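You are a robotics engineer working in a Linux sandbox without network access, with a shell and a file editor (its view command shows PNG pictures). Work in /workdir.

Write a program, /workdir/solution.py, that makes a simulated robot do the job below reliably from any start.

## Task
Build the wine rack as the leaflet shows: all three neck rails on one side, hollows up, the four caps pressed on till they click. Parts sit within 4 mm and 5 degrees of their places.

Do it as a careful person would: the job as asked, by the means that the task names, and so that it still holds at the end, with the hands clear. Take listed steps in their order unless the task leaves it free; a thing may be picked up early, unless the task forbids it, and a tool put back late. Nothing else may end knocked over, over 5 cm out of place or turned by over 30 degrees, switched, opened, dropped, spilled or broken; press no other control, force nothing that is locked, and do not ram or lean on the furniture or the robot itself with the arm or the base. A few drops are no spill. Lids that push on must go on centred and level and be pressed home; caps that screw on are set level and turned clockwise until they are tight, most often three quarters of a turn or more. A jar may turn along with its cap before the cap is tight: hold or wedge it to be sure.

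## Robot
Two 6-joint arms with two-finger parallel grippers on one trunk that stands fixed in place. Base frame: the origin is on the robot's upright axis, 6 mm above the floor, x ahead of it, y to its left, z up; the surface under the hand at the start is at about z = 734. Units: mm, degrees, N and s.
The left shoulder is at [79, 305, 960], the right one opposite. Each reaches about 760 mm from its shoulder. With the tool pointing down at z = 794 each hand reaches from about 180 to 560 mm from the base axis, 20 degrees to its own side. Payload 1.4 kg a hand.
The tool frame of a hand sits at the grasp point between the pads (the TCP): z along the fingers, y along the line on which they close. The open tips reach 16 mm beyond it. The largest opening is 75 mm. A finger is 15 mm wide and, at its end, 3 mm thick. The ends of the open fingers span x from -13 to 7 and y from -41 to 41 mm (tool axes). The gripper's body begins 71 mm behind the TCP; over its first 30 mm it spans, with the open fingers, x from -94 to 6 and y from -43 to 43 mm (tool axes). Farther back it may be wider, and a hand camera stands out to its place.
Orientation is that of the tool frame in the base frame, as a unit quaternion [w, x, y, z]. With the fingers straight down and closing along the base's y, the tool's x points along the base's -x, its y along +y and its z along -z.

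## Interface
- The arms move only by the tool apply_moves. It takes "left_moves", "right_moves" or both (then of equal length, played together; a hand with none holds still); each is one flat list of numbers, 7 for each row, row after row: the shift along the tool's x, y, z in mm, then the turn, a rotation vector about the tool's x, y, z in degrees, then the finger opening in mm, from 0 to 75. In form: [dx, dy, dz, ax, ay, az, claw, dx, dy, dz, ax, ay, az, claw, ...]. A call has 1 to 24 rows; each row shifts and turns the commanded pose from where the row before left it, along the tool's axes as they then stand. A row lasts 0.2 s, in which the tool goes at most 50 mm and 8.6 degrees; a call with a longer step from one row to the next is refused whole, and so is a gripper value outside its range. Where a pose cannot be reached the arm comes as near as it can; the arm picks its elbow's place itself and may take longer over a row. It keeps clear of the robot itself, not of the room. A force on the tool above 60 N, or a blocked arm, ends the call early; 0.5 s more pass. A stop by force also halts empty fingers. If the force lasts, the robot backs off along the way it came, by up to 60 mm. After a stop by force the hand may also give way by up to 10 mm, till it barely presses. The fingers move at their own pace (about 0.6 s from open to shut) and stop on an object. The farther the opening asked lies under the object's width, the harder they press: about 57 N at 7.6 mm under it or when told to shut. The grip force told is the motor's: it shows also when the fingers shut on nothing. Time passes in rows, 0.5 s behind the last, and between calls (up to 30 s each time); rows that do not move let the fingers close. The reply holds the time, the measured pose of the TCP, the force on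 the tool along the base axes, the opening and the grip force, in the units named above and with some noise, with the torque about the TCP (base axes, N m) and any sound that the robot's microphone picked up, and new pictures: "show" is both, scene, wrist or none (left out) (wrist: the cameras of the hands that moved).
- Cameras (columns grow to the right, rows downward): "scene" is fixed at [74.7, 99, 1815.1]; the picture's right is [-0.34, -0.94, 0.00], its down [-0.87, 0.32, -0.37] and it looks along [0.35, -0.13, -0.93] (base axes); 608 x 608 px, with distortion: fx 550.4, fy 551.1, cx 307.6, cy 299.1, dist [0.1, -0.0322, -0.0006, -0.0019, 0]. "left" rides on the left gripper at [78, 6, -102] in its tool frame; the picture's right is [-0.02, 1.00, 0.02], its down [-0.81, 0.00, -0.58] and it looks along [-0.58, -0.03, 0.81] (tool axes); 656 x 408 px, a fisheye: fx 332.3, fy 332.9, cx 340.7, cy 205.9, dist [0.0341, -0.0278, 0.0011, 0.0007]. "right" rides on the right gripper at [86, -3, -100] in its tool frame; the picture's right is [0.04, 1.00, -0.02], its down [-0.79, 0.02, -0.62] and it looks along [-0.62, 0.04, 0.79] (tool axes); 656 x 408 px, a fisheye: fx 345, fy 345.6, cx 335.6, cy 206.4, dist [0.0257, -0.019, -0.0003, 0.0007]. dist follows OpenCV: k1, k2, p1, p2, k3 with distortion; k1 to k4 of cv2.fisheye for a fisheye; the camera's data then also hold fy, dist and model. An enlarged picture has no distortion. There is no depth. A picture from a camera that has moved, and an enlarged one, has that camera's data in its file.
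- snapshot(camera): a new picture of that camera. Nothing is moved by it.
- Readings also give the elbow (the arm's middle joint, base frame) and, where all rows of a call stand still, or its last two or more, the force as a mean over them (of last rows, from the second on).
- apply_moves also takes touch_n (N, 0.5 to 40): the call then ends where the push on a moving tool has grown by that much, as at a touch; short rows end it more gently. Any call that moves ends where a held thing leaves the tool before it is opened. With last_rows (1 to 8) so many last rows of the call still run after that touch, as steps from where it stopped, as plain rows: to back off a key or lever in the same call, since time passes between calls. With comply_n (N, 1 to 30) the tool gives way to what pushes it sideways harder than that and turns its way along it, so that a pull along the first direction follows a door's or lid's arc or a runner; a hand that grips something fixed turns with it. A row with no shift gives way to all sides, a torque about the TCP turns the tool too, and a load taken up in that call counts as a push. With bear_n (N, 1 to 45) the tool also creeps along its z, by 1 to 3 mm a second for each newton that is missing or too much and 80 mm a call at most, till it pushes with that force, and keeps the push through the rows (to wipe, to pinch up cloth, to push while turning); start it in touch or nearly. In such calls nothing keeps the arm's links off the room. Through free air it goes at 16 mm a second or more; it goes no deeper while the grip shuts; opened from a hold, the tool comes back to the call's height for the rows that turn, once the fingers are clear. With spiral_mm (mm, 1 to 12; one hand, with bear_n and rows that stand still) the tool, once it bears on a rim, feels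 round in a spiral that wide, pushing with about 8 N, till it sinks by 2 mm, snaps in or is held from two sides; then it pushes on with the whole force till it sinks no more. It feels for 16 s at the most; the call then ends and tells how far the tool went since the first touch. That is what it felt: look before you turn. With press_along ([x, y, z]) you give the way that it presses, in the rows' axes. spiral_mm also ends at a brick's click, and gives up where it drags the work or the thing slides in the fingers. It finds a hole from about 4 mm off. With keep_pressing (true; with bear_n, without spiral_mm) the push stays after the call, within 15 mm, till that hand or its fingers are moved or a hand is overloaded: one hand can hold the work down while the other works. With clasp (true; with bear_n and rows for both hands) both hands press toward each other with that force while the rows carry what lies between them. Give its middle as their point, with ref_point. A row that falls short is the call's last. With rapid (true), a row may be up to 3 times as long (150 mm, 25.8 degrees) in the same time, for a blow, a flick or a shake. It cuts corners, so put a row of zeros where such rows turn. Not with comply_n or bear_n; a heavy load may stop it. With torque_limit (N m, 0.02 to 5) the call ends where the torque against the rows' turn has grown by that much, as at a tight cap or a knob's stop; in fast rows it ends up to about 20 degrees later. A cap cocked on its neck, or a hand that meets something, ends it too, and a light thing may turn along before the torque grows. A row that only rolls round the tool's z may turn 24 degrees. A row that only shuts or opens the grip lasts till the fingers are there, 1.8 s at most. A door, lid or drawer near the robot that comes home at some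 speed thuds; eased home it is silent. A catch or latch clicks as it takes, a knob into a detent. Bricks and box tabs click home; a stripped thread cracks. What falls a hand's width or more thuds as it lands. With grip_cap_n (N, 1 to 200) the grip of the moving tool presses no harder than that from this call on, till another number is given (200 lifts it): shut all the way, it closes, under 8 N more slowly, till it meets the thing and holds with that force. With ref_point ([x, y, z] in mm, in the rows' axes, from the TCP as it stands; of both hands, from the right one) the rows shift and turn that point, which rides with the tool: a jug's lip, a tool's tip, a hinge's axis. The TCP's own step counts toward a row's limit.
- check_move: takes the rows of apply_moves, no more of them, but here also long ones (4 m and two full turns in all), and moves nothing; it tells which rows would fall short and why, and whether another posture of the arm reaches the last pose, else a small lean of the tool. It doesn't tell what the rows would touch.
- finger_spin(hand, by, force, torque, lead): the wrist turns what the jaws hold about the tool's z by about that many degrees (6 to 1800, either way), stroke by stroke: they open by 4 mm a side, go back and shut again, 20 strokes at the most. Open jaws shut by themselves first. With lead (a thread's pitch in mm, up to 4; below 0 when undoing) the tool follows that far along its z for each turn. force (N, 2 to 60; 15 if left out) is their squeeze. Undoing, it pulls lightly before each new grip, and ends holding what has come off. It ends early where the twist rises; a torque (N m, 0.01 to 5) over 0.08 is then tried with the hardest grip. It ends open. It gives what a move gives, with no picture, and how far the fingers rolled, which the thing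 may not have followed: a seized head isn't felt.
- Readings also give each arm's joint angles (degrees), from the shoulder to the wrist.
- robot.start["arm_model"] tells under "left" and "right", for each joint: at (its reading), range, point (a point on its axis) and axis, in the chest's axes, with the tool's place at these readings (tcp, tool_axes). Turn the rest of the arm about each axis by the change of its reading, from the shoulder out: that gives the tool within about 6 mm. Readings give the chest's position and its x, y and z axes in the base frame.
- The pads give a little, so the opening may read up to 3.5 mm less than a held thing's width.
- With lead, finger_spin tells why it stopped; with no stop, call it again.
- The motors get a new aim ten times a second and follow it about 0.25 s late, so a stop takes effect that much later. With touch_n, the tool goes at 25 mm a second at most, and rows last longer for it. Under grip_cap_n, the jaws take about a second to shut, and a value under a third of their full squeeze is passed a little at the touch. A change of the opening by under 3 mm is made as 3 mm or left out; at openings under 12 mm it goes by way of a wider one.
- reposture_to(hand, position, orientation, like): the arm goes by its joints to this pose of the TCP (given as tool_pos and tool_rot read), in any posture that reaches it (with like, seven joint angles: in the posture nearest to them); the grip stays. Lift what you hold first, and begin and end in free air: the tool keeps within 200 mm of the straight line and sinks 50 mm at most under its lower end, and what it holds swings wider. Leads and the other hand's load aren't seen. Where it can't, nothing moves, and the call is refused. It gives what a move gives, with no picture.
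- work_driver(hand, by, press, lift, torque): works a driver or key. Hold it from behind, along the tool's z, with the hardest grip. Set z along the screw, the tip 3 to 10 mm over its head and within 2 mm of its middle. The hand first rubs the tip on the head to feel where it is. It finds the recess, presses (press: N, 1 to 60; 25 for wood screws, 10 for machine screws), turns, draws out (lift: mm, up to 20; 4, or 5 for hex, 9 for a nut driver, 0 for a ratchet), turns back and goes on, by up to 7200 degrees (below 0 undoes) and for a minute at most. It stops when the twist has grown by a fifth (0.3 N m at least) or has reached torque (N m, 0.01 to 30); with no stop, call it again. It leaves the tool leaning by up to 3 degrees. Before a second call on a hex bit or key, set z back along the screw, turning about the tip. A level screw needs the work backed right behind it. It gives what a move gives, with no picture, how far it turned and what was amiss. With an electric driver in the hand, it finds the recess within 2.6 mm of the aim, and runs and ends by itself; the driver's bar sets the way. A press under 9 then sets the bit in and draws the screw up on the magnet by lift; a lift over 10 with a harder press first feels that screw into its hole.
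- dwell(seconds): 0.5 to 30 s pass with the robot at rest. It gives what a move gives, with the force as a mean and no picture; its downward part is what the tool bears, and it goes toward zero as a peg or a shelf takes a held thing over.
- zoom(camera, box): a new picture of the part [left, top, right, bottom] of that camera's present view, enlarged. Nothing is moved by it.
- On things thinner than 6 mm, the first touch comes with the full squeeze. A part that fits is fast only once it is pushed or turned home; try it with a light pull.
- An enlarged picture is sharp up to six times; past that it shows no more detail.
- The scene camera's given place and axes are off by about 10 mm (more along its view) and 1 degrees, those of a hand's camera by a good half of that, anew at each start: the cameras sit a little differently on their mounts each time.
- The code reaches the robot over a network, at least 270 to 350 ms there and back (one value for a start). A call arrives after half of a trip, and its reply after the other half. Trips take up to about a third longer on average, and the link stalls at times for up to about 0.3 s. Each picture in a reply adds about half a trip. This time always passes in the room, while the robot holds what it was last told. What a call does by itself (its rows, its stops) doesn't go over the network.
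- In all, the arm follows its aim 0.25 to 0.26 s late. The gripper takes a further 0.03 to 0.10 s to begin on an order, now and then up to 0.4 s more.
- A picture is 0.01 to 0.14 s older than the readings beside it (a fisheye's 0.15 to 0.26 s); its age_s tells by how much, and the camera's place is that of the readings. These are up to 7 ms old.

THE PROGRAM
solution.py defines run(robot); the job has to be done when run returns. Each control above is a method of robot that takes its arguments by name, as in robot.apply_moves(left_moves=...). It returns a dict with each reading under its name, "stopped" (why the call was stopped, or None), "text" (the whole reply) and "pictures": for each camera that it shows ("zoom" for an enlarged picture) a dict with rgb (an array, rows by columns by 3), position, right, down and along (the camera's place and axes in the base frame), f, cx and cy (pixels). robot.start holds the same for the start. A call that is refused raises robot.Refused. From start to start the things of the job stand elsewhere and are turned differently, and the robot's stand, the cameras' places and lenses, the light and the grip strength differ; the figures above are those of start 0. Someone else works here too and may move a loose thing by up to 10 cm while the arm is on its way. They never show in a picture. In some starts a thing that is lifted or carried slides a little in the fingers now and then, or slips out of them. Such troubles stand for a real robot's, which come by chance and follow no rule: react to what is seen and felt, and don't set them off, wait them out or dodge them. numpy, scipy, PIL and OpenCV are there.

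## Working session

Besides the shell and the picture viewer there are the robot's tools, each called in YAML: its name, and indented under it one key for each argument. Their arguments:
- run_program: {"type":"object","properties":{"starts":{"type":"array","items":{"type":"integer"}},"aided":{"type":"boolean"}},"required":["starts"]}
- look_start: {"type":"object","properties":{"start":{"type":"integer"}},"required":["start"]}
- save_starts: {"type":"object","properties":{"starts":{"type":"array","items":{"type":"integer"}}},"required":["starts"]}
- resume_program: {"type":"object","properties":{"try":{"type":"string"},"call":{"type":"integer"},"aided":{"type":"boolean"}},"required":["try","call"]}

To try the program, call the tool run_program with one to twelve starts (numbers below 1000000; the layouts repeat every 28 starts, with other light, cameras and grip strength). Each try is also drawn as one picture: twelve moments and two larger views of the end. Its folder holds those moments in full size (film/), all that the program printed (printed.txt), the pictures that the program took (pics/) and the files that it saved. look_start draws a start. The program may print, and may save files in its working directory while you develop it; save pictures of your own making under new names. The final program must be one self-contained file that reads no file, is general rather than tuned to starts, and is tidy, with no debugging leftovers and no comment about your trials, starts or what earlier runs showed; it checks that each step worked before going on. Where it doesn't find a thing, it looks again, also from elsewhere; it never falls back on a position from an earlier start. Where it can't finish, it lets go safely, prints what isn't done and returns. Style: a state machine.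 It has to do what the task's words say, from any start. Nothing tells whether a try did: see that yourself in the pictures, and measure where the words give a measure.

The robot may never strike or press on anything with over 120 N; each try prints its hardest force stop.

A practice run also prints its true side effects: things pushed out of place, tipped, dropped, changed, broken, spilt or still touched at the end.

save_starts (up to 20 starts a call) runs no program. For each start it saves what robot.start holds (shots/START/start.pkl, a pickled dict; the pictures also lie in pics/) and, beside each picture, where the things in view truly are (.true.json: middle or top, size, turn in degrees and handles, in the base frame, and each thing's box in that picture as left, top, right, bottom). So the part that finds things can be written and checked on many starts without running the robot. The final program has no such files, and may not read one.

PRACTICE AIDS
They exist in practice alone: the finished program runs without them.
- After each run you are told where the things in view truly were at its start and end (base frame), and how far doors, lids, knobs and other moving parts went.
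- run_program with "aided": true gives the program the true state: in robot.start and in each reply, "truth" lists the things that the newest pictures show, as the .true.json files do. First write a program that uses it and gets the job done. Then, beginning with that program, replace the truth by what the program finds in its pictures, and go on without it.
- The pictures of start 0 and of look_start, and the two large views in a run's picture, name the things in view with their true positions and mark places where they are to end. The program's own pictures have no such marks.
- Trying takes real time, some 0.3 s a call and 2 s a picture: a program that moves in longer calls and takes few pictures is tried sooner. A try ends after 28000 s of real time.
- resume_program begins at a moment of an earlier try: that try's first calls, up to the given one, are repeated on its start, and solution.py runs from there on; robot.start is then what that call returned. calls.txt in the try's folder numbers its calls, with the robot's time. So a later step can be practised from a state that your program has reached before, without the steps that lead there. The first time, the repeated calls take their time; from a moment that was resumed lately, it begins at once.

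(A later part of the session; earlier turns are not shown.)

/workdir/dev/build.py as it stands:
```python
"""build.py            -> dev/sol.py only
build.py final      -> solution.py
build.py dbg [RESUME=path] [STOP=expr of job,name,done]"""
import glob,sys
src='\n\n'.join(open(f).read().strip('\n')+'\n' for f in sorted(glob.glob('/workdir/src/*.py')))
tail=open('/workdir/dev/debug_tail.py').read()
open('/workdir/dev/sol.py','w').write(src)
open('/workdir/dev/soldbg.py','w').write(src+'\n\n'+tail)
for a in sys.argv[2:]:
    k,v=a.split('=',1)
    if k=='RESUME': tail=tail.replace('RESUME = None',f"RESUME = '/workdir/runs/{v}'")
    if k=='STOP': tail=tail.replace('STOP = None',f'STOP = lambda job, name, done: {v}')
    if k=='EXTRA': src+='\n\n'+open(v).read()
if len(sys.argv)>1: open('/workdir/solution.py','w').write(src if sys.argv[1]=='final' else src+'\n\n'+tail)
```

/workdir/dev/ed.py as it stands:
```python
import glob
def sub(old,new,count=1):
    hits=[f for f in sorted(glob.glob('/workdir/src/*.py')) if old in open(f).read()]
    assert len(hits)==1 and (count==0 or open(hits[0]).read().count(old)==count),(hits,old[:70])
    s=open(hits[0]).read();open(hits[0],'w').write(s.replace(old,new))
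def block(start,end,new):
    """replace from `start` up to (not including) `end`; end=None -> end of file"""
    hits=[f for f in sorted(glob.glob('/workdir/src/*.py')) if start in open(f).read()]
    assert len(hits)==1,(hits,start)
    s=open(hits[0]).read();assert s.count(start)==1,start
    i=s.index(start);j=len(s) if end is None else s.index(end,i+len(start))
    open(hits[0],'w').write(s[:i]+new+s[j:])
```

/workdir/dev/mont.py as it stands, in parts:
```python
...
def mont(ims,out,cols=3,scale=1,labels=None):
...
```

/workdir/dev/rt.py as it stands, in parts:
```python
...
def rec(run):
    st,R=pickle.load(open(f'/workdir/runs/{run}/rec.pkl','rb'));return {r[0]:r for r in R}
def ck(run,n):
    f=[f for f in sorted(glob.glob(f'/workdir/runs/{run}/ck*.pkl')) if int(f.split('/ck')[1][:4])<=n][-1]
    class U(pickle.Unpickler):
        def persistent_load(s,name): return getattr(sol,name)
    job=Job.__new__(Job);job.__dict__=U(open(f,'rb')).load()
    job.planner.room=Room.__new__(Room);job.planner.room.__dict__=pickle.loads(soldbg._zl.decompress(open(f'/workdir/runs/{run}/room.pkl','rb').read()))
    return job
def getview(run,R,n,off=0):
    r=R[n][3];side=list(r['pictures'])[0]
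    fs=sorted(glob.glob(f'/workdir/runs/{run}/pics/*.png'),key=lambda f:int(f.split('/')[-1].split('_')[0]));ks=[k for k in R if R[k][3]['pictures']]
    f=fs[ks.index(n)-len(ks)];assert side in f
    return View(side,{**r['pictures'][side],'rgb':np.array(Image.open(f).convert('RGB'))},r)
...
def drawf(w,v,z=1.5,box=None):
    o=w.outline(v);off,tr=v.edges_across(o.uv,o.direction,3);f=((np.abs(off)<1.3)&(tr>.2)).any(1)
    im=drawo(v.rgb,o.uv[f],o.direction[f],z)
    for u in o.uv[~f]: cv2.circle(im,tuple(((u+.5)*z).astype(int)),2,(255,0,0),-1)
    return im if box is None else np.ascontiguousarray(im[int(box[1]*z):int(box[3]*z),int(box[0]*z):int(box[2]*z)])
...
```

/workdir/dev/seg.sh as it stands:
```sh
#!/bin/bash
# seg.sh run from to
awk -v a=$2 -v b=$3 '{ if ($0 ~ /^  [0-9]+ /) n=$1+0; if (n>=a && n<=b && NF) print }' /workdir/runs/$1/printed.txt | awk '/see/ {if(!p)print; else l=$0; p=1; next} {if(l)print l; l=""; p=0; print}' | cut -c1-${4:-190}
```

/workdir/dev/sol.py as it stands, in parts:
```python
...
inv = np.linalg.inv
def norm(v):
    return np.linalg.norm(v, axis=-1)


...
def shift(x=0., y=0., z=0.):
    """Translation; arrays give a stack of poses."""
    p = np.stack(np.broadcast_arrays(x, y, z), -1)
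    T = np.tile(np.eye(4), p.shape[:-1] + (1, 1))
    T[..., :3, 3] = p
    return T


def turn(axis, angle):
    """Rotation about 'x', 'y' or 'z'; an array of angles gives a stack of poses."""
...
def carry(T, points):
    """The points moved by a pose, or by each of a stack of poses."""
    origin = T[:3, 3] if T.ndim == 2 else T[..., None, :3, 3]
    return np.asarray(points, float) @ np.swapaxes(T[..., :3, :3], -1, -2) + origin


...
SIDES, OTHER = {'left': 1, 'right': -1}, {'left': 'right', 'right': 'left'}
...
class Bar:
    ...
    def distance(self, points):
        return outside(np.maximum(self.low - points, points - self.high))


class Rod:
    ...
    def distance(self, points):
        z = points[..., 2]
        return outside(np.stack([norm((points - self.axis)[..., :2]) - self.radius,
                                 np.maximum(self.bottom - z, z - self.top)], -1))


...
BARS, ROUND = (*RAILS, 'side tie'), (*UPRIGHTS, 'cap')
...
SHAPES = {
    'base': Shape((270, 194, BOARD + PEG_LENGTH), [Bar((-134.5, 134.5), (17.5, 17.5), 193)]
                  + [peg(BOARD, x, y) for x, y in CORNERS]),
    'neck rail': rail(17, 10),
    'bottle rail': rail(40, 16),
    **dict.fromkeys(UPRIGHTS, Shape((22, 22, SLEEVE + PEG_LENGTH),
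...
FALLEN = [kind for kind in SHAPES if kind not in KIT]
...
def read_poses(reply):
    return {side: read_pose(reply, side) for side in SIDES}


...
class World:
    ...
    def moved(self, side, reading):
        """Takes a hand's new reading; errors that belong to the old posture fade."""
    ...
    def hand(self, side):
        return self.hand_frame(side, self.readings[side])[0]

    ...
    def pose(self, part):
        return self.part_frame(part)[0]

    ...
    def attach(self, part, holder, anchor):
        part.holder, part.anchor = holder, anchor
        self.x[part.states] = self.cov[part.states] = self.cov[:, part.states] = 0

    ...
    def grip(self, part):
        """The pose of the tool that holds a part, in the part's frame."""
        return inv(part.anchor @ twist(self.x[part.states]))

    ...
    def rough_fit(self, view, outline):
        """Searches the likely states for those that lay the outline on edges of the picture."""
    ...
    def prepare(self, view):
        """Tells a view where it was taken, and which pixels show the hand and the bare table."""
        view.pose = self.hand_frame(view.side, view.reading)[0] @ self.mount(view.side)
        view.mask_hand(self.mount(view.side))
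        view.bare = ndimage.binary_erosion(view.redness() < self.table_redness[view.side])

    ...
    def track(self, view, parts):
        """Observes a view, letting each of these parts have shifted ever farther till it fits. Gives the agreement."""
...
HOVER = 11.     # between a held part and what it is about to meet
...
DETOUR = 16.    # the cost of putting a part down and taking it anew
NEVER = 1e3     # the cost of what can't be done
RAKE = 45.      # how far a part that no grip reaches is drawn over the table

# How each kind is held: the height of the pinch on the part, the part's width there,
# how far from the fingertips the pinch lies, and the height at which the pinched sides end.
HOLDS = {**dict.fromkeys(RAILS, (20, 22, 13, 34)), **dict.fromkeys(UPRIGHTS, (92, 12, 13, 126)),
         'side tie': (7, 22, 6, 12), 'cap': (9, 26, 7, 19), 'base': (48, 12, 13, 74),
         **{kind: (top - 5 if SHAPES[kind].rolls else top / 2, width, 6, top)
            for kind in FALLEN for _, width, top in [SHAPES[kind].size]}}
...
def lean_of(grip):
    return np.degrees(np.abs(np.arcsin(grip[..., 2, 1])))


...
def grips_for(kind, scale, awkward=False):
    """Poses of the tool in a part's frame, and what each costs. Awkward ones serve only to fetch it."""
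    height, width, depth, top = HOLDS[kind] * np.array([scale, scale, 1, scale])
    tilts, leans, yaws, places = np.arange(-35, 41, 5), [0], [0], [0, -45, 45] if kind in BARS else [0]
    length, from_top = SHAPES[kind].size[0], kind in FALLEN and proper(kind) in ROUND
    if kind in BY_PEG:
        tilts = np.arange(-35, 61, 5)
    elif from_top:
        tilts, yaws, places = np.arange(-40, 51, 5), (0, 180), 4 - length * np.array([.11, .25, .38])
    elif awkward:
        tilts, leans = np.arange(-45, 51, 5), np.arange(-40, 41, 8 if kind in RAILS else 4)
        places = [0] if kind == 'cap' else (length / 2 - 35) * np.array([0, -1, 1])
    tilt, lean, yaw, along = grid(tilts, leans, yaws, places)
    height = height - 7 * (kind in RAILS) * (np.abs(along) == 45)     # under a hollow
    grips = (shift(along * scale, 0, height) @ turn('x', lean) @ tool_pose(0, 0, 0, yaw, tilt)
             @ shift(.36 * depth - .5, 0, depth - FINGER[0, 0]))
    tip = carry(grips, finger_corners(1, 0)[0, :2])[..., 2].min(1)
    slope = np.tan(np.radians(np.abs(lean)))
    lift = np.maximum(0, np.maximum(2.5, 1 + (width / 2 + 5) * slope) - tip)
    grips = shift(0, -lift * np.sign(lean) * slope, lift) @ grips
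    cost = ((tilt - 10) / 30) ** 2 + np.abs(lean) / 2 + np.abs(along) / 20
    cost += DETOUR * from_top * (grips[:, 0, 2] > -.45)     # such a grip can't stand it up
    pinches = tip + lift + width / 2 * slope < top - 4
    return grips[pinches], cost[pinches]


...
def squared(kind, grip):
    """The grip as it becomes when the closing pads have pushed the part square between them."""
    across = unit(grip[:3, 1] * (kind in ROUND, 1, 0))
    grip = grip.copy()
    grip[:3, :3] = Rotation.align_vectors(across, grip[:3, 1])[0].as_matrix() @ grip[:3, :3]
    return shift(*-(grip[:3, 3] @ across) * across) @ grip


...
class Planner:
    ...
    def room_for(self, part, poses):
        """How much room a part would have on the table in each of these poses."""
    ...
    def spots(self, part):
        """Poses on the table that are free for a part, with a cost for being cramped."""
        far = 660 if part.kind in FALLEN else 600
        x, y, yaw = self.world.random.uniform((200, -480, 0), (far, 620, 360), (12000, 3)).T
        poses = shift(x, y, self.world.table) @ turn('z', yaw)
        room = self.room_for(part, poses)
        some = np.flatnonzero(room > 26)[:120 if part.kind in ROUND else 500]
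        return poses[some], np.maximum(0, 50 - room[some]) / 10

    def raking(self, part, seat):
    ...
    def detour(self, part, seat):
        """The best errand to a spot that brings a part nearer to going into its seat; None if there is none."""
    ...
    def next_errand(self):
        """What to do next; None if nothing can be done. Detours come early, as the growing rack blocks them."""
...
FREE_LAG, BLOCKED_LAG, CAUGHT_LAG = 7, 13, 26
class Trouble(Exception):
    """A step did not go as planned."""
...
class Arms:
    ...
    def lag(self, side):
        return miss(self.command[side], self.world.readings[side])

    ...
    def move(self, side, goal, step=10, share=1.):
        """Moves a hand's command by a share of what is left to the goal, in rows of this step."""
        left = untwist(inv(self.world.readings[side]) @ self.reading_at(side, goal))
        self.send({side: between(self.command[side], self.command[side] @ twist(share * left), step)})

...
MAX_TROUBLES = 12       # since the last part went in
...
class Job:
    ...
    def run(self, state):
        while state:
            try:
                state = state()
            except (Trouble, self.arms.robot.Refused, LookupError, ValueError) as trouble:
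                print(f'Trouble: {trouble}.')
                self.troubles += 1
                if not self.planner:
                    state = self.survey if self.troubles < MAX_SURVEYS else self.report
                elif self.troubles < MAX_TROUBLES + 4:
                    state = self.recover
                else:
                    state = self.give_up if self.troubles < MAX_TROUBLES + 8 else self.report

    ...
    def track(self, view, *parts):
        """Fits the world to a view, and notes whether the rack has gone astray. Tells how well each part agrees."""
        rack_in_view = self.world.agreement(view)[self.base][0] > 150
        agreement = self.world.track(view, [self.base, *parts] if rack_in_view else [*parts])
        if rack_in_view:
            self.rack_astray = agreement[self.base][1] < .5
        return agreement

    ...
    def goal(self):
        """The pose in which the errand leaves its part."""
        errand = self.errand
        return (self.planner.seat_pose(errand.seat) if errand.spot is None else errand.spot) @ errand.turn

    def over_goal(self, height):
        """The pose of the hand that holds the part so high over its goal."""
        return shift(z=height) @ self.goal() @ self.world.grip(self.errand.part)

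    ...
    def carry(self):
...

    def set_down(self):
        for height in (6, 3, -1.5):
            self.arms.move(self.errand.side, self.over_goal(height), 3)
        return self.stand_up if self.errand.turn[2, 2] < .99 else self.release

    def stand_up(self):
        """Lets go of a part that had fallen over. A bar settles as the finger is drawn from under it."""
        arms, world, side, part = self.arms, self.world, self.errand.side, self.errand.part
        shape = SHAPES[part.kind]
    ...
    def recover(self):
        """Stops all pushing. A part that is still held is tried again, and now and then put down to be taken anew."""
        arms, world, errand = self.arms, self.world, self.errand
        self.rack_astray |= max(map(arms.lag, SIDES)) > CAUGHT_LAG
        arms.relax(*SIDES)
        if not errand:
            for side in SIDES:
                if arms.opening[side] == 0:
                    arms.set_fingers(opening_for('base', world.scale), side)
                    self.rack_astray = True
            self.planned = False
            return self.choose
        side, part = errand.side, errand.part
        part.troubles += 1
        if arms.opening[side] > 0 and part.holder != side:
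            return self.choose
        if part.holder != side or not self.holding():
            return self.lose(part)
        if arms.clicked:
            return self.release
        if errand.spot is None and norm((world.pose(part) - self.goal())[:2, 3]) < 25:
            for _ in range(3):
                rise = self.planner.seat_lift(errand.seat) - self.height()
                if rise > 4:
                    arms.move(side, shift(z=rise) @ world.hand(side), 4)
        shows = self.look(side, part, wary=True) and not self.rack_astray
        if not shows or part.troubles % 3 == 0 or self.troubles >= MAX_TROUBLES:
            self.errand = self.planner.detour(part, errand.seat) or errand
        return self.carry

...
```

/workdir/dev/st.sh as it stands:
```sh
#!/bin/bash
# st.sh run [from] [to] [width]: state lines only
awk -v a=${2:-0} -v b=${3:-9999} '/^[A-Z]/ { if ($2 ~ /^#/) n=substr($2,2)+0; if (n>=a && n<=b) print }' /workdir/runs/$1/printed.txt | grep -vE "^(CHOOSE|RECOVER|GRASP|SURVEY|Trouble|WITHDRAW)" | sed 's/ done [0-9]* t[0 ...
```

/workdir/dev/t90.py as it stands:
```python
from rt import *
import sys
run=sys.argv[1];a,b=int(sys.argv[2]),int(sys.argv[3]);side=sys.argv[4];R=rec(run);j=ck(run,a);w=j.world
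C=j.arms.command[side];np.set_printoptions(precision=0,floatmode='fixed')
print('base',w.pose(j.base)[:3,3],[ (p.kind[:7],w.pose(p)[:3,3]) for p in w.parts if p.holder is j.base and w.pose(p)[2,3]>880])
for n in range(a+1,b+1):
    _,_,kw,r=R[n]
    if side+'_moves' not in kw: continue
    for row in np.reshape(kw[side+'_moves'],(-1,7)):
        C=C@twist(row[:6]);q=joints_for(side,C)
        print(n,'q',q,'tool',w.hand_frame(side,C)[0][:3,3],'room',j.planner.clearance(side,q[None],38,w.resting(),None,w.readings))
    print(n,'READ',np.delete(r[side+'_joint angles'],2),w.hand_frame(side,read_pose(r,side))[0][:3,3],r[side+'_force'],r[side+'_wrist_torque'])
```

```bash
cd /workdir && sed -n 1,60p src/40_world.py; sed -n 282,315p src/40_world.py; grep -n "def edges_across" -A28 src/30_view.py
```

```text
# ---------------------------------------------------------------- the estimate of the world

TABLE_HEIGHT = 735.
SCALE, TABLE = 0, 1

# What is unknown about each arm, with its spread before any picture is taken.
ARM_UNKNOWNS = {
    'offset': [1.8, 1.2, 2, 3.5, 3, 2.7],       # of each joint's reading
    'sag': [.1, .3, .6, .8],                    # of joints 2 to 5, degrees for each N m
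    'play': [.11],                              # of joint 1, which no weight holds to one side
    'trim': [20, 12, 10, .5, .8, 1.3],          # a rigid motion that makes up for these at the fingertips
    'limit': [1.],                              # of what the trim may ask of a joint, round TRIM_LIMIT
    'tool': [.7, .7, 1, .3, .3, 0],
    'mount': [5, 5, 8, .6, .6, .6],             # of the camera
    'drift': [.4, .4, .4, .08, .08, .08],       # whatever else changes with the posture
}
TRIM_LIMIT = 8.5
FADING = {'play': 40, 'drift': 200}             # mm of travel after which these are new
ON_TABLE = np.array([1, 1, 0, 0, 0, .5])    # how a thing can shift on the table
IN_FINGERS = np.array([.5, .05, 2, .1, .3, .1])     # and how between the pads, mostly downward

# Ever bolder guesses at how a part has shifted since the last picture.
Guess = namedtuple('Guess', 'handicap spread sunk drift', defaults=(0, 0))
PUSHES = [Guess(0, .7 * ON_TABLE), Guess(.1, 4 * ON_TABLE, drift=1)] + 2 * [Guess(.15, 12 * ON_TABLE, drift=2)]
SLIPS = [Guess(0, .7 * IN_FINGERS), *(Guess(.02 + mm / 400, (.7 + mm / 12) * IN_FINGERS, mm) for mm in (4, 7, 11, 16)),
         Guess(.17, 12 * IN_FINGERS * (1, 1, 1, 1, 3, 1))]


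@dataclass(eq=False)
class Part:
    kind: str
    states: slice
    holder: object = 'table'    # 'table', the side of a hand, or the base
    anchor: np.ndarray = None   # the pose in the holder's frame, which the states correct
    troubles: int = 0
    detours: int = 0
    doubt: float = 0    # grows while it doesn't show where it should; from 1 on it is looked for


@dataclass
class Outline:
    """The edge pieces that a picture should show, one row for each."""
    owner: np.ndarray       # index of the part; the fingers come last
    uv: np.ndarray
    direction: np.ndarray
    length: np.ndarray      # pixels
    zoom: np.ndarray        # pixels for each mm
    bounding: np.ndarray
    jacobian: np.ndarray    # of uv by the states

    @property
    def normal(self):
        return self.direction[:, ::-1] * (-1, 1)

    @property
    def across(self):
        """How far each state moves each piece across itself."""
        return np.einsum('ni,nij->nj', self.normal, self.jacobian)


            tries = np.r_[best, self.random.normal(self.random.choice(best, 800), width)]
            uv = outline.uv[pieces] + (tries @ motions.T).reshape(len(tries), -1, 2)
            score = view.edge_support(uv, outline.direction[pieces], True).mean(1) - .002 * (tries ** 2).sum(1)
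            best = tries[np.argsort(-score)[:20]]
        self.x = self.x + root @ best[0]

    def prepare(self, view):
        """Tells a view where it was taken, and which pixels show the hand and the bare table."""
        view.pose = self.hand_frame(view.side, view.reading)[0] @ self.mount(view.side)
        view.mask_hand(self.mount(view.side))
        view.bare = ndimage.binary_erosion(view.redness() < self.table_redness[view.side])

    def observe(self, view, doubt=0):
        """Fits the states to a picture, with so many times more drift than usual. Gives its agreement."""
        self.moved(view.side, view.reading)
        drift = self.arm[view.side]['drift']
        self.cov[drift, drift] += np.diag(np.square(ARM_UNKNOWNS['drift'])) * doubt ** 2
        prior, information, blur = self.x.copy(), np.zeros_like(self.cov), None
        for final in (2, .8, .6, .6):
            outline = self.outline(view)
            if len(outline.uv) < 4:
                break
            if blur is None:
                spread = np.sqrt(((outline.jacobian[::3] @ self.cov) * outline.jacobian[::3]).sum((1, 2)))
                blur = np.clip(np.percentile(spread, 98) * .7, 1, view.focal[0] / 100)
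                if blur > view.focal[0] / 140:
                    self.rough_fit(view, outline)
                    outline = self.outline(view)
            information = self.settle(view, outline, prior, blur, min(blur, final))
            blur = min(blur, final)
        self.cov = np.linalg.solve(np.eye(len(prior)) + self.cov @ information, self.cov)
        self.cov = (self.cov + self.cov.T) / 2
        return self.agreement(view)

95:    def edges_across(self, uv, direction, reach, keep=5):
96-        """The clearest edges on a line across each outline piece: offsets, and trust from 0 to 1."""
97-        normal = direction[:, ::-1] * (-1, 1)
98-        steps = np.arange(-reach - 2, reach + 2.1, .5)
99-        line = uv[:, None] + steps[:, None] * normal[:, None]
100-        spacing, colour = max(1, self.focal[0] / 500), self.colour()
101-        profile = np.mean([cv2.remap(colour, (line + k * spacing * direction[:, None]).astype(np.float32), None,
102-                                     cv2.INTER_CUBIC, borderMode=cv2.BORDER_REPLICATE) for k in range(-2, 3)], 0)
103-        slope = 2 * norm(ndimage.gaussian_filter1d(profile, 1.4, axis=1, order=1))
104-        before, here, after = slope[:, 3:-5], slope[:, 4:-4], slope[:, 5:-3]
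105-        peak = (here > before) & (here >= after) & (here > 1.5)
106-        offset = steps[4:-4] + peak * .25 * (before - after) / np.minimum(before - 2 * here + after, -1e-6)
107-        best = np.argsort(-(peak * here), axis=1)[:, :keep]
108-        trust = peak * here ** 2 / (here ** 2 + 20)
109-        return np.take_along_axis(offset, best, 1), np.take_along_axis(trust, best, 1)
110-
111-
112-def visible_pieces(edges, eyes, focal):
113-    """Which edge pieces show from each eye (in the shape's frame), and which of them bound it."""
114-    a, b = (eyes @ edges[:, k].T - (edges[:, 0] * edges[:, k]).sum(1) for k in (2, 3))
115-    bounding = a * b < 0
116-    return bounding | (np.minimum(a, b) * focal > 2.5 * (eyes ** 2).sum(-1)[..., None]), bounding
117-
118-
119-def hidden_by(solids, eye, points):
120-    """Which points lie behind the solids, all in the solids' frame."""
121-    rays, reach = unit(eye - points) + 1e-9, norm(eye - points)
122-    return np.any([solid.hides(points, rays, reach) for solid in solids], 0)
```

```bash
cd /workdir/dev && python - <<'E'
from rt import *
run='047_start276';R=rec(run)
j=ck(run,106);w=j.world
v0=getview(run,R,112);w.moved('left',v0.reading);w.prepare(v0);w.track(v0,[j.errand.part]);a=drawf(w,v0,1.3)
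part=j.errand.part
w.moved('left',read_poses(R[118][3])['left']);down=w.hand('left');w.attach(part,'left',inv(squared(part.kind,inv(w.pose(part))@down)))
v=getview(run,R,120);w.moved('left',v.reading);w.prepare(v);b=drawf(w,v,1.3)
mont([a,b],'/workdir/v/a.png',1,1,[112,120])
E
```

```text
(no output)
```

View /workdir/v/a.png

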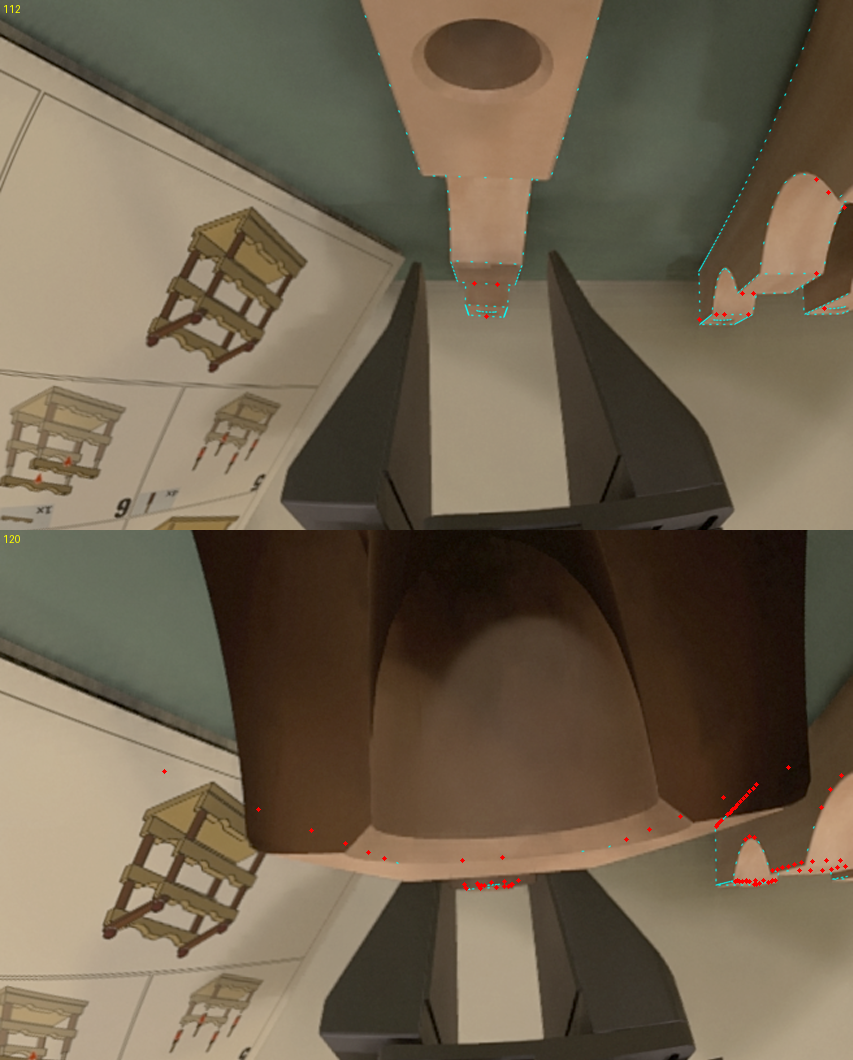

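```bash
cd /workdir; grep -h "^REACH" runs/04[0-7]_*/printed.txt | grep -E "(rail|tie) cost" | awk '{for(i=1;i<=NF;i++){if($i=="tilt")t=$(i+1); if($i=="at")a=$(i+1)}; gsub(/\[/,"",a); if (t>=30) print $8, t, int((a<0?-a:a)/20+.5)*20, ($0~/to seat/?"seat":"spot")}' | sort | uniq -c; grep -n "CAMERA\|self.mounts" src/*.py; grep -n "class Shape" -A25 src/20_shapes.py; grep -n "def distance" -A14 src/40_world.py; cat dev/t84.py
```

```text
      6 rail 30 0 seat
      2 rail 30 0 spot
      5 rail 30 40 seat
      4 rail 30 60 seat
      8 rail 35 0 seat
      3 rail 35 0 spot
      5 rail 35 60 seat
      1 rail 38 0 spot
      2 rail 40 0 seat
      3 rail 40 0 spot
      6 rail 40 100 spot
      1 rail 40 40 seat
      7 rail 40 60 seat
      1 rail 43 0 spot
      1 rail 45 100 spot
     26 tie 30 0 seat
      2 tie 30 0 spot
      3 tie 30 40 seat
     18 tie 35 0 seat
      1 tie 35 60 spot
     14 tie 40 0 seat
      1 tie 40 40 seat
      5 tie 40 60 seat
      2 tie 45 0 spot
src/40_world.py:68:        self.readings, self.mounts, self.table_redness, self.parts = dict(readings), {}, {}, []
src/40_world.py:151:        return self.mounts[side] @ twist(self.x[self.arm[side]['mount']])
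103:class Shape:
104-    """A part at its nominal size; the origin is the middle of its underside."""
105-
106-    def __init__(self, size, solids, holes=()):
107-        self.size, self.solids = np.array(size, float), solids
108-        rims = [round_edge(np.array([x, 0, size[2] - 1.2]), 6.25, (-1, 2.5), (-1, 2.5)) for x in holes]
109-        self.edges = np.concatenate([solid.edges for solid in solids] + rims)
110-
111-    @cached_property
112-    def box(self):
113-        return np.transpose(grid((-.5, .5), (-.5, .5), (0, 1))) * self.size
114-
115-
116-class Fallen(Shape):
117-    """The shape of a kind after a quarter turn: a bar rolls about its x, a round part falls along it."""
118-
119-    def __init__(self, before):
120-        shape, self.before, self.rolls = SHAPES[before], before, before not in ROUND
121-        rotation = turn('z', 0 if self.rolls else 90) @ turn('x', 90)
122-        box = carry(rotation, shape.box)
123-        self.size, self.pose = np.ptp(box, axis=0), shift(*-box.mean(0)[:2], -box[:, 2].min()) @ rotation
124-        self.solids = [Moved(solid, self.pose) for solid in shape.solids]
125-        self.edges = shape.edges @ rotation[:3, :3].T
126-        self.edges[:, 0] += self.pose[:3, 3]
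127-
128-    @property
213:    def distance(self, points, things, limit=80.):
214-        """How far the points are from the nearest of these things, up to a limit."""
215-        flat = points.reshape(-1, 3)
216-        distance, (x, y, z) = np.full(len(flat), limit), flat.T.copy()
217-        for kind, pose in things:
218-            box = carry(pose, SHAPES[kind].box * self.scale)
219-            low, high = box.min(0) - limit, box.max(0) + limit
220-            near = np.flatnonzero((x > low[0]) & (x < high[0]) & (y > low[1]) & (y < high[1]) & (z < high[2]))
221-            local = carry(inv(pose), flat[near]) / self.scale
222-            for solid in SHAPES[kind].solids:
223-                distance[near] = np.minimum(distance[near], solid.distance(local) * self.scale)
224-        return distance.reshape(points.shape[:-1])
225-
226-    def hidden(self, eye, points):
227-        hidden = hidden_by([SHELF], eye - SHELF_PLACE, points - SHELF_PLACE)
# planner Monte-Carlo with one slip-out and one push: t84.py seed layouts...
from t82 import *
import traceback
L={}
for r in sorted(glob.glob('/workdir/runs/0[2345]*_start*')):
    k,n=r.split('/')[-1].split('_start')
    if (int(k) in(28,32,33,37) or int(k)>=40) and glob.glob(r+'/ck003[5-9]_choose.pkl') and (k,n) not in(('040','226'),('032','197'),('032','202'),('032','198')): L.setdefault(int(n)%28,[]).append(r.split('/')[-1])
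def tiltof(g): return round(np.degrees(np.arcsin(np.clip(-g[2,0],-1,1)))),round(np.degrees(np.arcsin(g[2,1]))),round(g[0,3])
def sim(lay,seed):
    rng=np.random.default_rng([lay,seed]);run=L[lay][-1-seed%len(L[lay])];j=ck(run,39);w=j.world;P=j.planner;log=[];t=time.time();j.last_seen=[];w.random=np.random.default_rng(seed)
    S=dict(rails=0,n=0,slip=rng.integers(1,8),push=rng.integers(1,22))
    def sethand(h,T): w.readings[h]=links_at(h,w.joints(h,T))[6]
    def free(p,T,m):
        pts=carry(T,part_balls(p.kind,w.scale)[:,:3])
        return min(w.distance(pts,w.resting(but=p)).min(),*(on_map(v,pts).min() for v in(P.room.holder,P.room.tall,P.room.rim)))>SHAPES[p.kind].size[1]/2*w.scale+m
    def reach():
        e=j.errand;p=e.part;k=p.kind;T=w.pose(p)@e.grip;o=opening_for(k,w.scale);lift=P.seat_lift(e.seat) if e.spot is None else 11;T0=w.pose(p);S['n']+=1
        if S['n']>70: raise RuntimeError('loop')
        O=OTHER[e.side]
        if miss(w.readings[O],PARKED[O])>20: P.way(O,w.hand_frame(O,PARKED[O])[0],o);w.readings[O]=PARKED[O]
        P.way(e.side,backed_off(T,50,k in BY_PEG),o*(e.stroke is None));sethand(e.side,backed_off(T,50,k in BY_PEG))
        if S['n']>=S['push'] and k not in UPRIGHTS:
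            for _ in range(50):
                a=rng.uniform(0,6.3);N=shift(*rng.uniform(20,100)*np.array([np.cos(a),np.sin(a)]))@T0
                if free(p,N,5) and N[0,3]>min(190,T0[0,3]) and min(norm(N[:2,3]-f[:2]) for f in FOOT.values())<650:
                    S['push']=99;log.append(f'PUSH({k},{N[:2,3].round()})');w.lay(p,N,0);j.planned=False;j.troubles+=1;return j.choose
        log.append(f"{'' if e.spot is None else '~'}{k[0]}{e.side[0].upper()}{e.cost:.0f}" if e.cost>16 or e.spot is not None else '.')
        if e.stroke is not None: log[-1]='RAKE'+k[0];w.lay(p,e.spot,0)
        else:
            g=squared(k,e.grip);sethand(e.side,shift(z=40 if k in UPRIGHTS else 11)@T);w.attach(p,e.side,inv(g));S['rails']+=k in RAILS
            if S['rails']==S['slip'] and k in RAILS:
                sethand(e.side,shift(z=60)@T if np.isfinite(w.joints(e.side,shift(z=60)@T)).all() and lean_of(e.grip)<20 else backed_off(T,50,False));w.lay(p,T0,0)
                for _ in range(50):
                    p.kind=rng.choice(['','fallen ','fallen ','upturned '],p=[.3,.3,.3,.1])+k;p.kind=str(p.kind);N=shift(*rng.normal(0,15,2))@T0@turn('z',rng.normal(0,5)+180*rng.integers(2))
                    if free(p,N,1): w.lay(p,N,0);break
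                else: p.kind=k
                log.append(f'SLIP({p.kind},{w.pose(p)[:2,3].round()})');j.planned=False;j.troubles+=2;p.troubles=p.detours=0;return j.choose
            try: P.way(e.side,shift(z=lift)@j.goal()@g,o-15,p)
            except Trouble: w.lay(p,T0,0);log.append('CARRY');raise
            G=j.goal()
            if e.spot is None: w.attach(p,j.base,e.seat.anchor@e.turn);e.seat.part=p
            elif e.turn[2,2]<.99: w.lay(p,flat(G@scaled(SHAPES[k].pose,w.scale),w.table),0);p.kind=SHAPES[k].before
            else:
                w.lay(p,flat(G,w.table),0)
                if P.slide and p in P.slide.blockers: P.slide.blockers.remove(p)
            sethand(e.side,backed_off(G@g,25,e.spot is None or k in BY_PEG))
        p.detours+=e.spot is not None;j.troubles=0 if e.spot is None else j.troubles+(p.detours>3);return j.choose
    def slide(): w.lay(j.base,P.slide.sweep[-1],0);P.slide=None;log.append('|');return j.choose
    def check():
        for p in w.parts: p.doubt=0
        j.troubles+=.5;return j.choose
    j.reach,j.slide_base,j.check,j.finish=reach,slide,check,None;st=j.choose
    try:
        while st:
            try: st=st()
            except Trouble as x:
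                log.append('!'+str(x)[-14:].replace(' ','_'));j.troubles+=1;st=j.choose
                if j.errand: j.errand.part.troubles+=1
                else: j.planned=False
    except Exception as x: log.append('EXC '+repr(x)+str([f.name for f in traceback.extract_tb(x.__traceback__)][-3:]))
    ok=not P.open_seats()
    if not ok: pickle.dump(P,open(f'/tmp/fail{lay}_{seed}.pkl','wb'))
    log=[l for i,l in enumerate(log) if l=='.' or l!=log[i-1]]
    print('ok  ' if ok else 'FAIL',lay,seed,f'{time.time()-t:.0f}s',' '.join(log).replace(' .','.')[:260],flush=True)
if __name__=='__main__':
    for lay in map(int,sys.argv[2:]): sim(lay,int(sys.argv[1]))
```

```bash
cd /workdir/dev && python - <<'E'
from ed import *
sub('''                    self.rough_fit(view, outline)
                    outline = self.outline(view)
''','''                    self.rough_fit(view, outline)
                    outline = self.outline(view)
                    if len(outline.uv) < 4:
                        break
''')
sub('''    pinches = tip + lift''','''    lens = carry(grips, LENS) / scale
    cost += DETOUR / 2 * (np.min([solid.distance(lens) for solid in SHAPES[kind].solids], 0) < 20)
    pinches = tip + lift''')
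sub('''RAKE = 45.      # how far a part that no grip reaches is drawn over the table
''','''RAKE = 45.      # how far a part that no grip reaches is drawn over the table
LENS = (82, 0, -101)    # about where a hand's camera sits; it sees little of a part that comes close to it
''')
sub('''            except (Trouble, self.arms.robot.Refused, LookupError, ValueError) as trouble:
''','''            except Exception as trouble:    # whatever goes wrong, the hands must end empty and clear
''')
sub('''    def set_down(self):
        for height in (6, 3, -1.5):
            self.arms.move(self.errand.side, self.over_goal(height), 3)
''','''    def set_down(self):
        """Lowers the part till it rests. If it meets something too soon, other spots get a chance."""
        for height in (2 * HOVER, HOVER + 2, 6, 3, -1.5):
            if self.height() > height + 1 and self.arms.lag(self.errand.side) < BLOCKED_LAG:
                self.arms.move(self.errand.side, self.over_goal(height), 3)
        if self.height() > 8 and self.errand.part.troubles < 5:
            raise Trouble(f'something lies where the {self.errand.part.kind} was to be put down')
''')
sub('''        if errand.spot is None and norm((world.pose(part) - self.goal())[:2, 3]) < 25:
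''','''        if norm((world.pose(part) - self.goal())[:2, 3]) < 25:
''')
sub('''        if not shows or part.troubles % 3 == 0 or self.troubles >= MAX_TROUBLES:
''','''        if not shows or errand.spot is not None or part.troubles % 3 == 0 or self.troubles >= MAX_TROUBLES:
''')
sub('''        """Poses on the table that are free for a part, with a cost for being cramped."""
        far = 660 if part.kind in FALLEN else 600
        x, y, yaw = self.world.random.uniform((200, -480, 0), (far, 620, 360), (12000, 3)).T
        poses = shift(x, y, self.world.table) @ turn('z', yaw)
        room = self.room_for(part, poses)
        some = np.flatnonzero(room > 26)[:120 if part.kind in ROUND else 500]
        return poses[some], np.maximum(0, 50 - room[some]) / 10
''','''        """Poses on the table that are free for a part, with a cost for being cramped or where things are amiss."""
        world, far = self.world, 660 if part.kind in FALLEN else 600
        x, y, yaw = world.random.uniform((200, -480, 0), (far, 620, 360), (12000, 3)).T
        poses = shift(x, y, world.table) @ turn('z', yaw)
        room = self.room_for(part, poses)
        cost = np.maximum(0, 50 - room) / 10
        for other in world.parts:
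            if other.holder in SIDES or other.doubt >= .7 and other is not part:
                cost += np.maximum(0, 300 - norm((poses - world.pose(other))[:, :2, 3])) / 30
        some = np.flatnonzero(room > 26)[:120 if part.kind in ROUND else 500]
        return poses[some], cost[some]
''')
E
python build.py; python - <<'E'
from rt import *
g,c=grips_for('bottle rail',1.)
for a,b in zip(g,c):
    t=np.degrees(np.arcsin(-a[2,0]))
    if t>27: print(round(t),a[:3,3],round(b,1))
g,c=grips_for('side tie',1.);print(c.max());
for k in HOLDS: g,c=grips_for(k,1.,True);print(k,len(c),end='; ')
j=ck('047_start276',101);e=j.planner.next_errand();print(e.side,e.part.kind,e.cost,np.degrees(np.arcsin(-e.grip[2,0])),e.grip[:3,3],lean_of(e.grip))
j=ck('047_start281',163);e=j.planner.detour(j.errand.part,j.errand.seat);print(e.cost,e.spot[:3,3],j.errand.spot[:3,3])
E
grep -n "except" debug_tail.py; bash st.sh 047_start275 1000 1090 150; bash st.sh 047_start279 70 110 150; bash st.sh 047_start281 640 720 150
```

```text
27:                    except Exception as ex: msg += repr(ex)
68:        except (Trouble, ValueError) as t:
84:    except _Stop: print('STOPPED')
85:    except Exception: print('CRASH', _tb.format_exc())
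PRESS #1001 
RELEASE #1007 
REACH #1011 left cap cost 5 tilt 35 lean 0 at [-6.4 -2.3 19.0] from [343.3 -117.0 735.9] to seat [525.5 175.7 1029.7]
TROUBLE something holds up the left hand ['grasp', 'straddle', 'steer', 'check_free']
REACH #1020 left cap cost 8 tilt 35 lean 0 at [-6.4 -2.3 19.0] from [342.8 -117.1 735.9] to seat [524.5 176.1 1029.7]
TROUBLE something holds up the left hand ['grasp', 'straddle', 'steer', 'check_free']
REACH #1025 right cap cost 3 tilt 15 lean 0 at [-3.3 -2.8 19.5] from [342.6 -117.0 735.9] to spot [330.2 -185.6 735.9]
CARRY #1041 
SET_DOWN #1043 
RELEASE #1046 
REACH #1050 left cap cost 6 tilt 35 lean 0 at [-6.4 2.3 19.0] from [333.7 -184.9 735.9] to seat [525.3 176.7 1029.7]
CARRY #1067 
INSERT #1071 
PRESS #1076 
RELEASE #1081 
FINISH #1085 
REPORT #1088 
The rack is built.
END t4353 cpu369
REACH #77 left cap cost 15 tilt 42 lean 20 at [-9.1 1.3 21.9] from [664.0 -32.6 749.8] to spot [381.3 -131.0 749.8]
TROUBLE the cap does not show between the fingers ['grasp', 'straddle']
REACH #86 left cap cost 17 tilt 42 lean 20 at [-9.1 1.3 21.9] from [664.4 -32.5 749.9] to spot [302.3 -288.4 749.9]
SEARCH #88 
PLAN #108 
REACH #108 left cap cost 475 tilt 24 lean 50 at [6.3 11.5 28.8] from [736.2 37.5 750.0] to spot [691.6 31.4 750.0]
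RELEASE #642 
REACH #647 left side tie cost 5 tilt 30 lean 0 at [-37.4 0.0 19.4] from [220.3 -183.8 746.5] to seat [260.4 52.5 999.5]
CARRY #659 
TROUBLE there is no clear way for the arm ['carry', 'travel', 'way']
CARRY #662 
TROUBLE there is no clear way for the arm ['carry', 'travel', 'way']
CARRY #665 
INSERT #670 
RELEASE #677 
REACH #682 right side tie cost 4 tilt 35 lean 0 at [-7.1 0.0 19.0] from [297.8 -202.9 746.5] to seat [466.4 -20.7 999.5]
CARRY #698 
INSERT #703 
RELEASE #713 
REACH #718 right cap cost 4 tilt 40 lean 0 at [-3.7 -6.4 18.6] from [454.6 -430.8 746.2] to seat [492.0 52.6 1010.9]Traceback (most recent call last):
  File "<stdin>", line 2, in <module>
  File "/workdir/dev/sol.py", line 1238, in grips_for
    cost += DETOUR / 2 * (np.min([solid.distance(lens) for solid in SHAPES[kind].solids], 0) < 20)
ValueError: non-broadcastable output operand with shape (48,) doesn't match the broadcast shape (48,48)
```

```bash
cd /workdir/dev && python - <<'E'
from ed import *
sub("lens = carry(grips, LENS) / scale","lens = carry(grips, LENS)[:, 0] / scale")
E
sed -i 's/except (Trouble, ValueError) as t:/except Exception as t:/; s/print(.TROUBLE., t, /print("TROUBLE", t if isinstance(t, Trouble) else "EXC " + repr(t), /' debug_tail.py; python build.py; python - <<'E'
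from rt import *
g,c=grips_for('bottle rail',1.)
for a,b in zip(g,c):
    t=np.degrees(np.arcsin(-a[2,0]))
    if t>27: print(round(t),a[:3,3],round(b,1))
g,c=grips_for('side tie',1.);print(c.max());
for k in HOLDS: g,c=grips_for(k,1.,True);print(k,len(c),end='; ')
j=ck('047_start276',101);e=j.planner.next_errand();print(e.side,e.part.kind,e.cost,np.degrees(np.arcsin(-e.grip[2,0])),e.grip[:3,3],lean_of(e.grip))
j=ck('047_start281',163);e=j.planner.detour(j.errand.part,j.errand.seat);print(e.cost,e.spot[:3,3],j.errand.spot[:3,3])
E
bash seg.sh 047_start275 1011 1025 150; python t90.py 047_start275 1016 1018 left | tail -7;  bash seg.sh 047_start281 655 670 150
```

```text
30 [-5.12  0.   20.51] 0.4
30 [-50.12   0.    19.36] 2.7
30 [39.88  0.   19.36] 2.7
35 [-5.14  0.   20.06] 0.7
35 [-50.14   0.    19.05] 2.9
35 [39.86  0.   19.05] 2.9
40 [-5.13  0.   19.61] 1.0
40 [-50.13   0.    18.61] 3.2
40 [39.87  0.   18.61] 3.2
4.5
neck rail 660; bottle rail 660; lower upright 20; upper upright 20; side tie 420; cap 260; base 20; fallen neck rail 660; fallen bottle rail 660; fallen side tie 1260; fallen lower upright 114; fallen upper upright 114; fallen cap 114; upturned neck rail 990; upturned bottle rail 990; left bottle rail 9.605948494660726 39.533706210685246 [-5.13 -0.05 20.24] 8.0
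2.026982878968848 [289.06 459.1  746.78] [576.86  98.81 746.88]
  1011 l2 gap43.7 F[-2.3 0.7 -2.0] 
    see base(1983,0.97)[-1.1 0.4 -0.2 0.1 0.0 -0.2] cap(109,0.88)[-0.4 -0.3 0.3 0.0 0.0 -0.2] low: s1.0801
CHOOSE #1011 done 19 t4055 
REACH #1011 done 19 t4055 left cap cost 5 tilt 35 lean 0 at [-6.4 -2.3 19.0] from [343.3 -117.0 735.9] to seat [525.5 175.7 1029.7]
  1012 l15 gap43.7 F[-2.3 1.7 -0.5] grip[-244.4 219.4 -238.6 18.7 7.6 5.6] 
  1013 l15 gap43.7 F[-0.1 2.3 0.2] grip[-139.4 10.5 -284.4 34.1 16.2 -18.4] 
  1014 l14 gap43.7 F[-3.9 5.4 -0.8] grip[-67.9 -1.7 -139.1 10.6 5.3 -8.5] 
  1015 l14 gap43.7 F[-1.1 7.2 1.3] grip[-1.9 -3.1 -47.0 0.1 -0.2 -0.0] 
  1016 l2 gap43.7 F[-0.8 5.2 0.9] grip[-1.9 -3.1 -47.0 0.1 -0.2 -0.0] 
    see base(1295,0.87)[-1.3 1.8 0.1 0.0 -0.1 0.0] cap(89,0.93)[-2.0 -1.1 -0.3 0.1 0.0 -0.1] low: s1.0802
GRASP #1016 done 19 t4075 
  1017 l3 gap43.7 F[6.2 -0.9 1.5] grip[-5.1 -1.6 -47.8 0.3 -1.1 -0.7] 
  1018 l3 gap43.7 F[6.6 2.4 0.8] grip[-4.9 -0.9 -49.2 -0.0 -1.4 -0.4] 
TROUBLE something holds up the left hand ['grasp', 'straddle', 'steer', 'check_free']
Trouble: something holds up the left hand.
RECOVER #1018 done 19 t4078 
  1019 l5 gap43.7 F[-2.4 5.6 0.7] grip[-6.5 -4.3 -46.6 -0.1 -1.6 -0.7] 
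  1020 r3 gap44.0 F[-0.8 -0.7 0.9] 
CHOOSE #1020 done 19 t4081 
REACH #1020 done 19 t4081 left cap cost 8 tilt 35 lean 0 at [-6.4 -2.3 19.0] from [342.8 -117.1 735.9] to seat [524.5 176.1 1029.7]
  1021 l5 gap43.7 F[3.4 -5.0 -0.1] grip[-3.5 -4.8 -45.5 -0.2 -1.2 -0.8] 
  1022 l2 gap43.7 F[3.1 -3.9 0.6] grip[-3.5 -4.8 -45.5 -0.2 -1.2 -0.8] 
    see base(1316,0.85)[-0.2 0.5 0.0 0.1 0.0 -0.0] cap(91,0.94)[-0.5 -0.1 0.0 0.0 0.0 0.0] low: s1.0802
GRASP #1022 done 19 t4084 
  1023 l3 gap43.7 F[5.9 -7.3 -3.4] grip[-4.4 -4.2 -47.7 0.6 -1.3 -1.2] 
TROUBLE something holds up the left hand ['grasp', 'straddle', 'steer', 'check_free']
Trouble: something holds up the left hand.
RECOVER #1023 done 19 t4086 
  1024 l6 gap43.7 F[-0.2 1.6 0.6] grip[-5.0 -7.6 -45.8 0.5 -1.5 -1.3] 
  1025 r3 gap44.0 F[-0.9 0.8 -1.1] 
CHOOSE #1025 done 19 t4088 
REACH #1025 done 19 t4094 right cap cost 3 tilt 15 lean 0 at [-3.3 -2.8 19.5] from [342.6 -117.0 735.9] to spot [330.2 -185.6 735.9]
1017 q [-63.  55.  68.  54. -30. -68.] tool [ 304. -122.  797.] room [-0.]
1017 q [-63.  55.  68.  54. -30. -68.] tool [ 304. -122.  797.] room [-0.]
1017 READ [ 63.  56.  67.  53. 121.  68.] [ 314. -125.  797.] [0.9, 8.2, 1.5] [-0.07, 0.25, -0.07]
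1018 q [-63.  55.  68.  55. -29. -68.] tool [ 298. -122.  796.] room [-5.]
1018 q [-63.  55.  68.  55. -29. -68.] tool [ 298. -122.  796.] room [-5.]
1018 q [-63.  55.  68.  55. -29. -68.] tool [ 298. -122.  796.] room [-5.]
1018 READ [ 63.  56.  66.  54. 121.  68.] [ 313. -124.  798.] [4.7, 5.1, 0.1] [-0.07, 0.43, -0.03]
  655 l3 gap37.8 F[0.3 1.2 0.7] grip[-2.0 -0.3 -3.9 0.3 0.2 -0.0] stops so far: 3, the hardest at 64 N 
  656 l3 gap37.8 F[0.5 -0.9 1.3] grip[1.0 -0.2 0.3 0.1 -0.1 -0.0] stops so far: 3, the hardest at 64 N 
  657 l4 gap20.0 F[-1.4 3.9 0.8] grip[0.8 0.8 0.7 -0.0 -0.2 0.0] stops so far: 3, the hardest at 64 N 
  658 l4 gap20.0 F[0.9 -1.9 -2.7] goal[-236.0 -41.8 -244.1 0.2 -0.1 17.6] stops so far: 3, the hardest at 64 N 
  659 l2 gap20.0 F[0.5 -0.9 -2.0] goal[-236.0 -41.8 -244.1 0.2 -0.1 17.6] stops so far: 3, the hardest at 64 N 
    see base(0,0.80)[0.1 -0.1 0.8 0.0 -0.0 -0.0] side tie(309,0.96)[-0.3 0.2 0.1 0.0 0.1 0.2] low: s0.9731
CARRY #659 done 14 t2776 
TROUBLE there is no clear way for the arm ['carry', 'travel', 'way']
Trouble: there is no clear way for the arm.
RECOVER #659 done 14 t2828 
  660 l3 gap20.0 F[2.2 -6.0 -2.0] goal[-234.3 -39.8 -244.1 0.3 -0.2 17.9] stops so far: 3, the hardest at 64 N 
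  661 r3 gap27.5 F[0.4 2.5 -1.9] stops so far: 3, the hardest at 64 N 
  662 l2 gap20.0 F[2.0 -4.7 -1.2] goal[-234.3 -39.7 -244.1 0.2 -0.2 17.9] stops so far: 3, the hardest at 64 N 
    see base(0,0.80)[-0.3 -0.1 0.2 0.0 0.0 -0.0] side tie(308,0.94)[-0.2 -0.1 -0.2 -0.0 0.0 -0.1] low: s0.9731
CARRY #662 done 14 t2861 
TROUBLE there is no clear way for the arm ['carry', 'travel', 'way']
Trouble: there is no clear way for the arm.
RECOVER #662 done 14 t2915 
  663 l3 gap20.0 F[1.2 -3.3 -1.6] goal[-233.5 -39.1 -242.1 0.2 -0.1 17.6] stops so far: 3, the hardest at 64 N 
  664 r3 gap27.5 F[0.2 2.3 -2.1] stops so far: 3, the hardest at 64 N 
  665 l2 gap20.0 F[0.9 -1.2 0.1] goal[-233.4 -39.0 -242.2 0.2 -0.1 17.6] stops so far: 3, the hardest at 64 N 
    see base(0,0.80)[-0.3 -0.4 -0.1 0.0 0.0 -0.1] side tie(306,0.94)[-0.3 -0.1 -0.0 0.0 -0.0 -0.1] low: s0.9731
CARRY #665 done 14 t2957 
  666 l13 gap20.0 F[3.1 -8.8 0.5] goal[-229.6 -39.6 -78.3 -1.0 1.0 18.0] stops so far: 3, the hardest at 64 N 
  667 l13 gap20.0 F[-0.5 -2.6 -1.3] goal[-164.0 -50.5 97.8 -18.1 17.5 28.6] stops so far: 3, the hardest at 64 N 
  668 l13 gap20.0 F[-0.4 -0.6 0.8] goal[-49.0 -46.8 100.9 -22.0 4.1 15.6] stops so far: 3, the hardest at 64 N 
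  669 l13 gap20.0 F[-0.9 -0.3 -0.8] goal[-0.8 1.5 36.7 -0.3 -0.3 -0.3] stops so far: 3, the hardest at 64 N 
  670 l2 gap20.0 F[-0.9 -0.2 -0.8] goal[-0.8 1.5 36.7 -0.3 -0.3 -0.3] stops so far: 3, the hardest at 64 N 
    see base(1040,0.97)[1.5 1.0 -0.1 -0.0 -0.1 0.2] side tie(306,0.90)[-0.1 -0.1 0.1 0.0 0.1 -0.0] low: s0.9730
INSERT #670 done 14 t2980 
```

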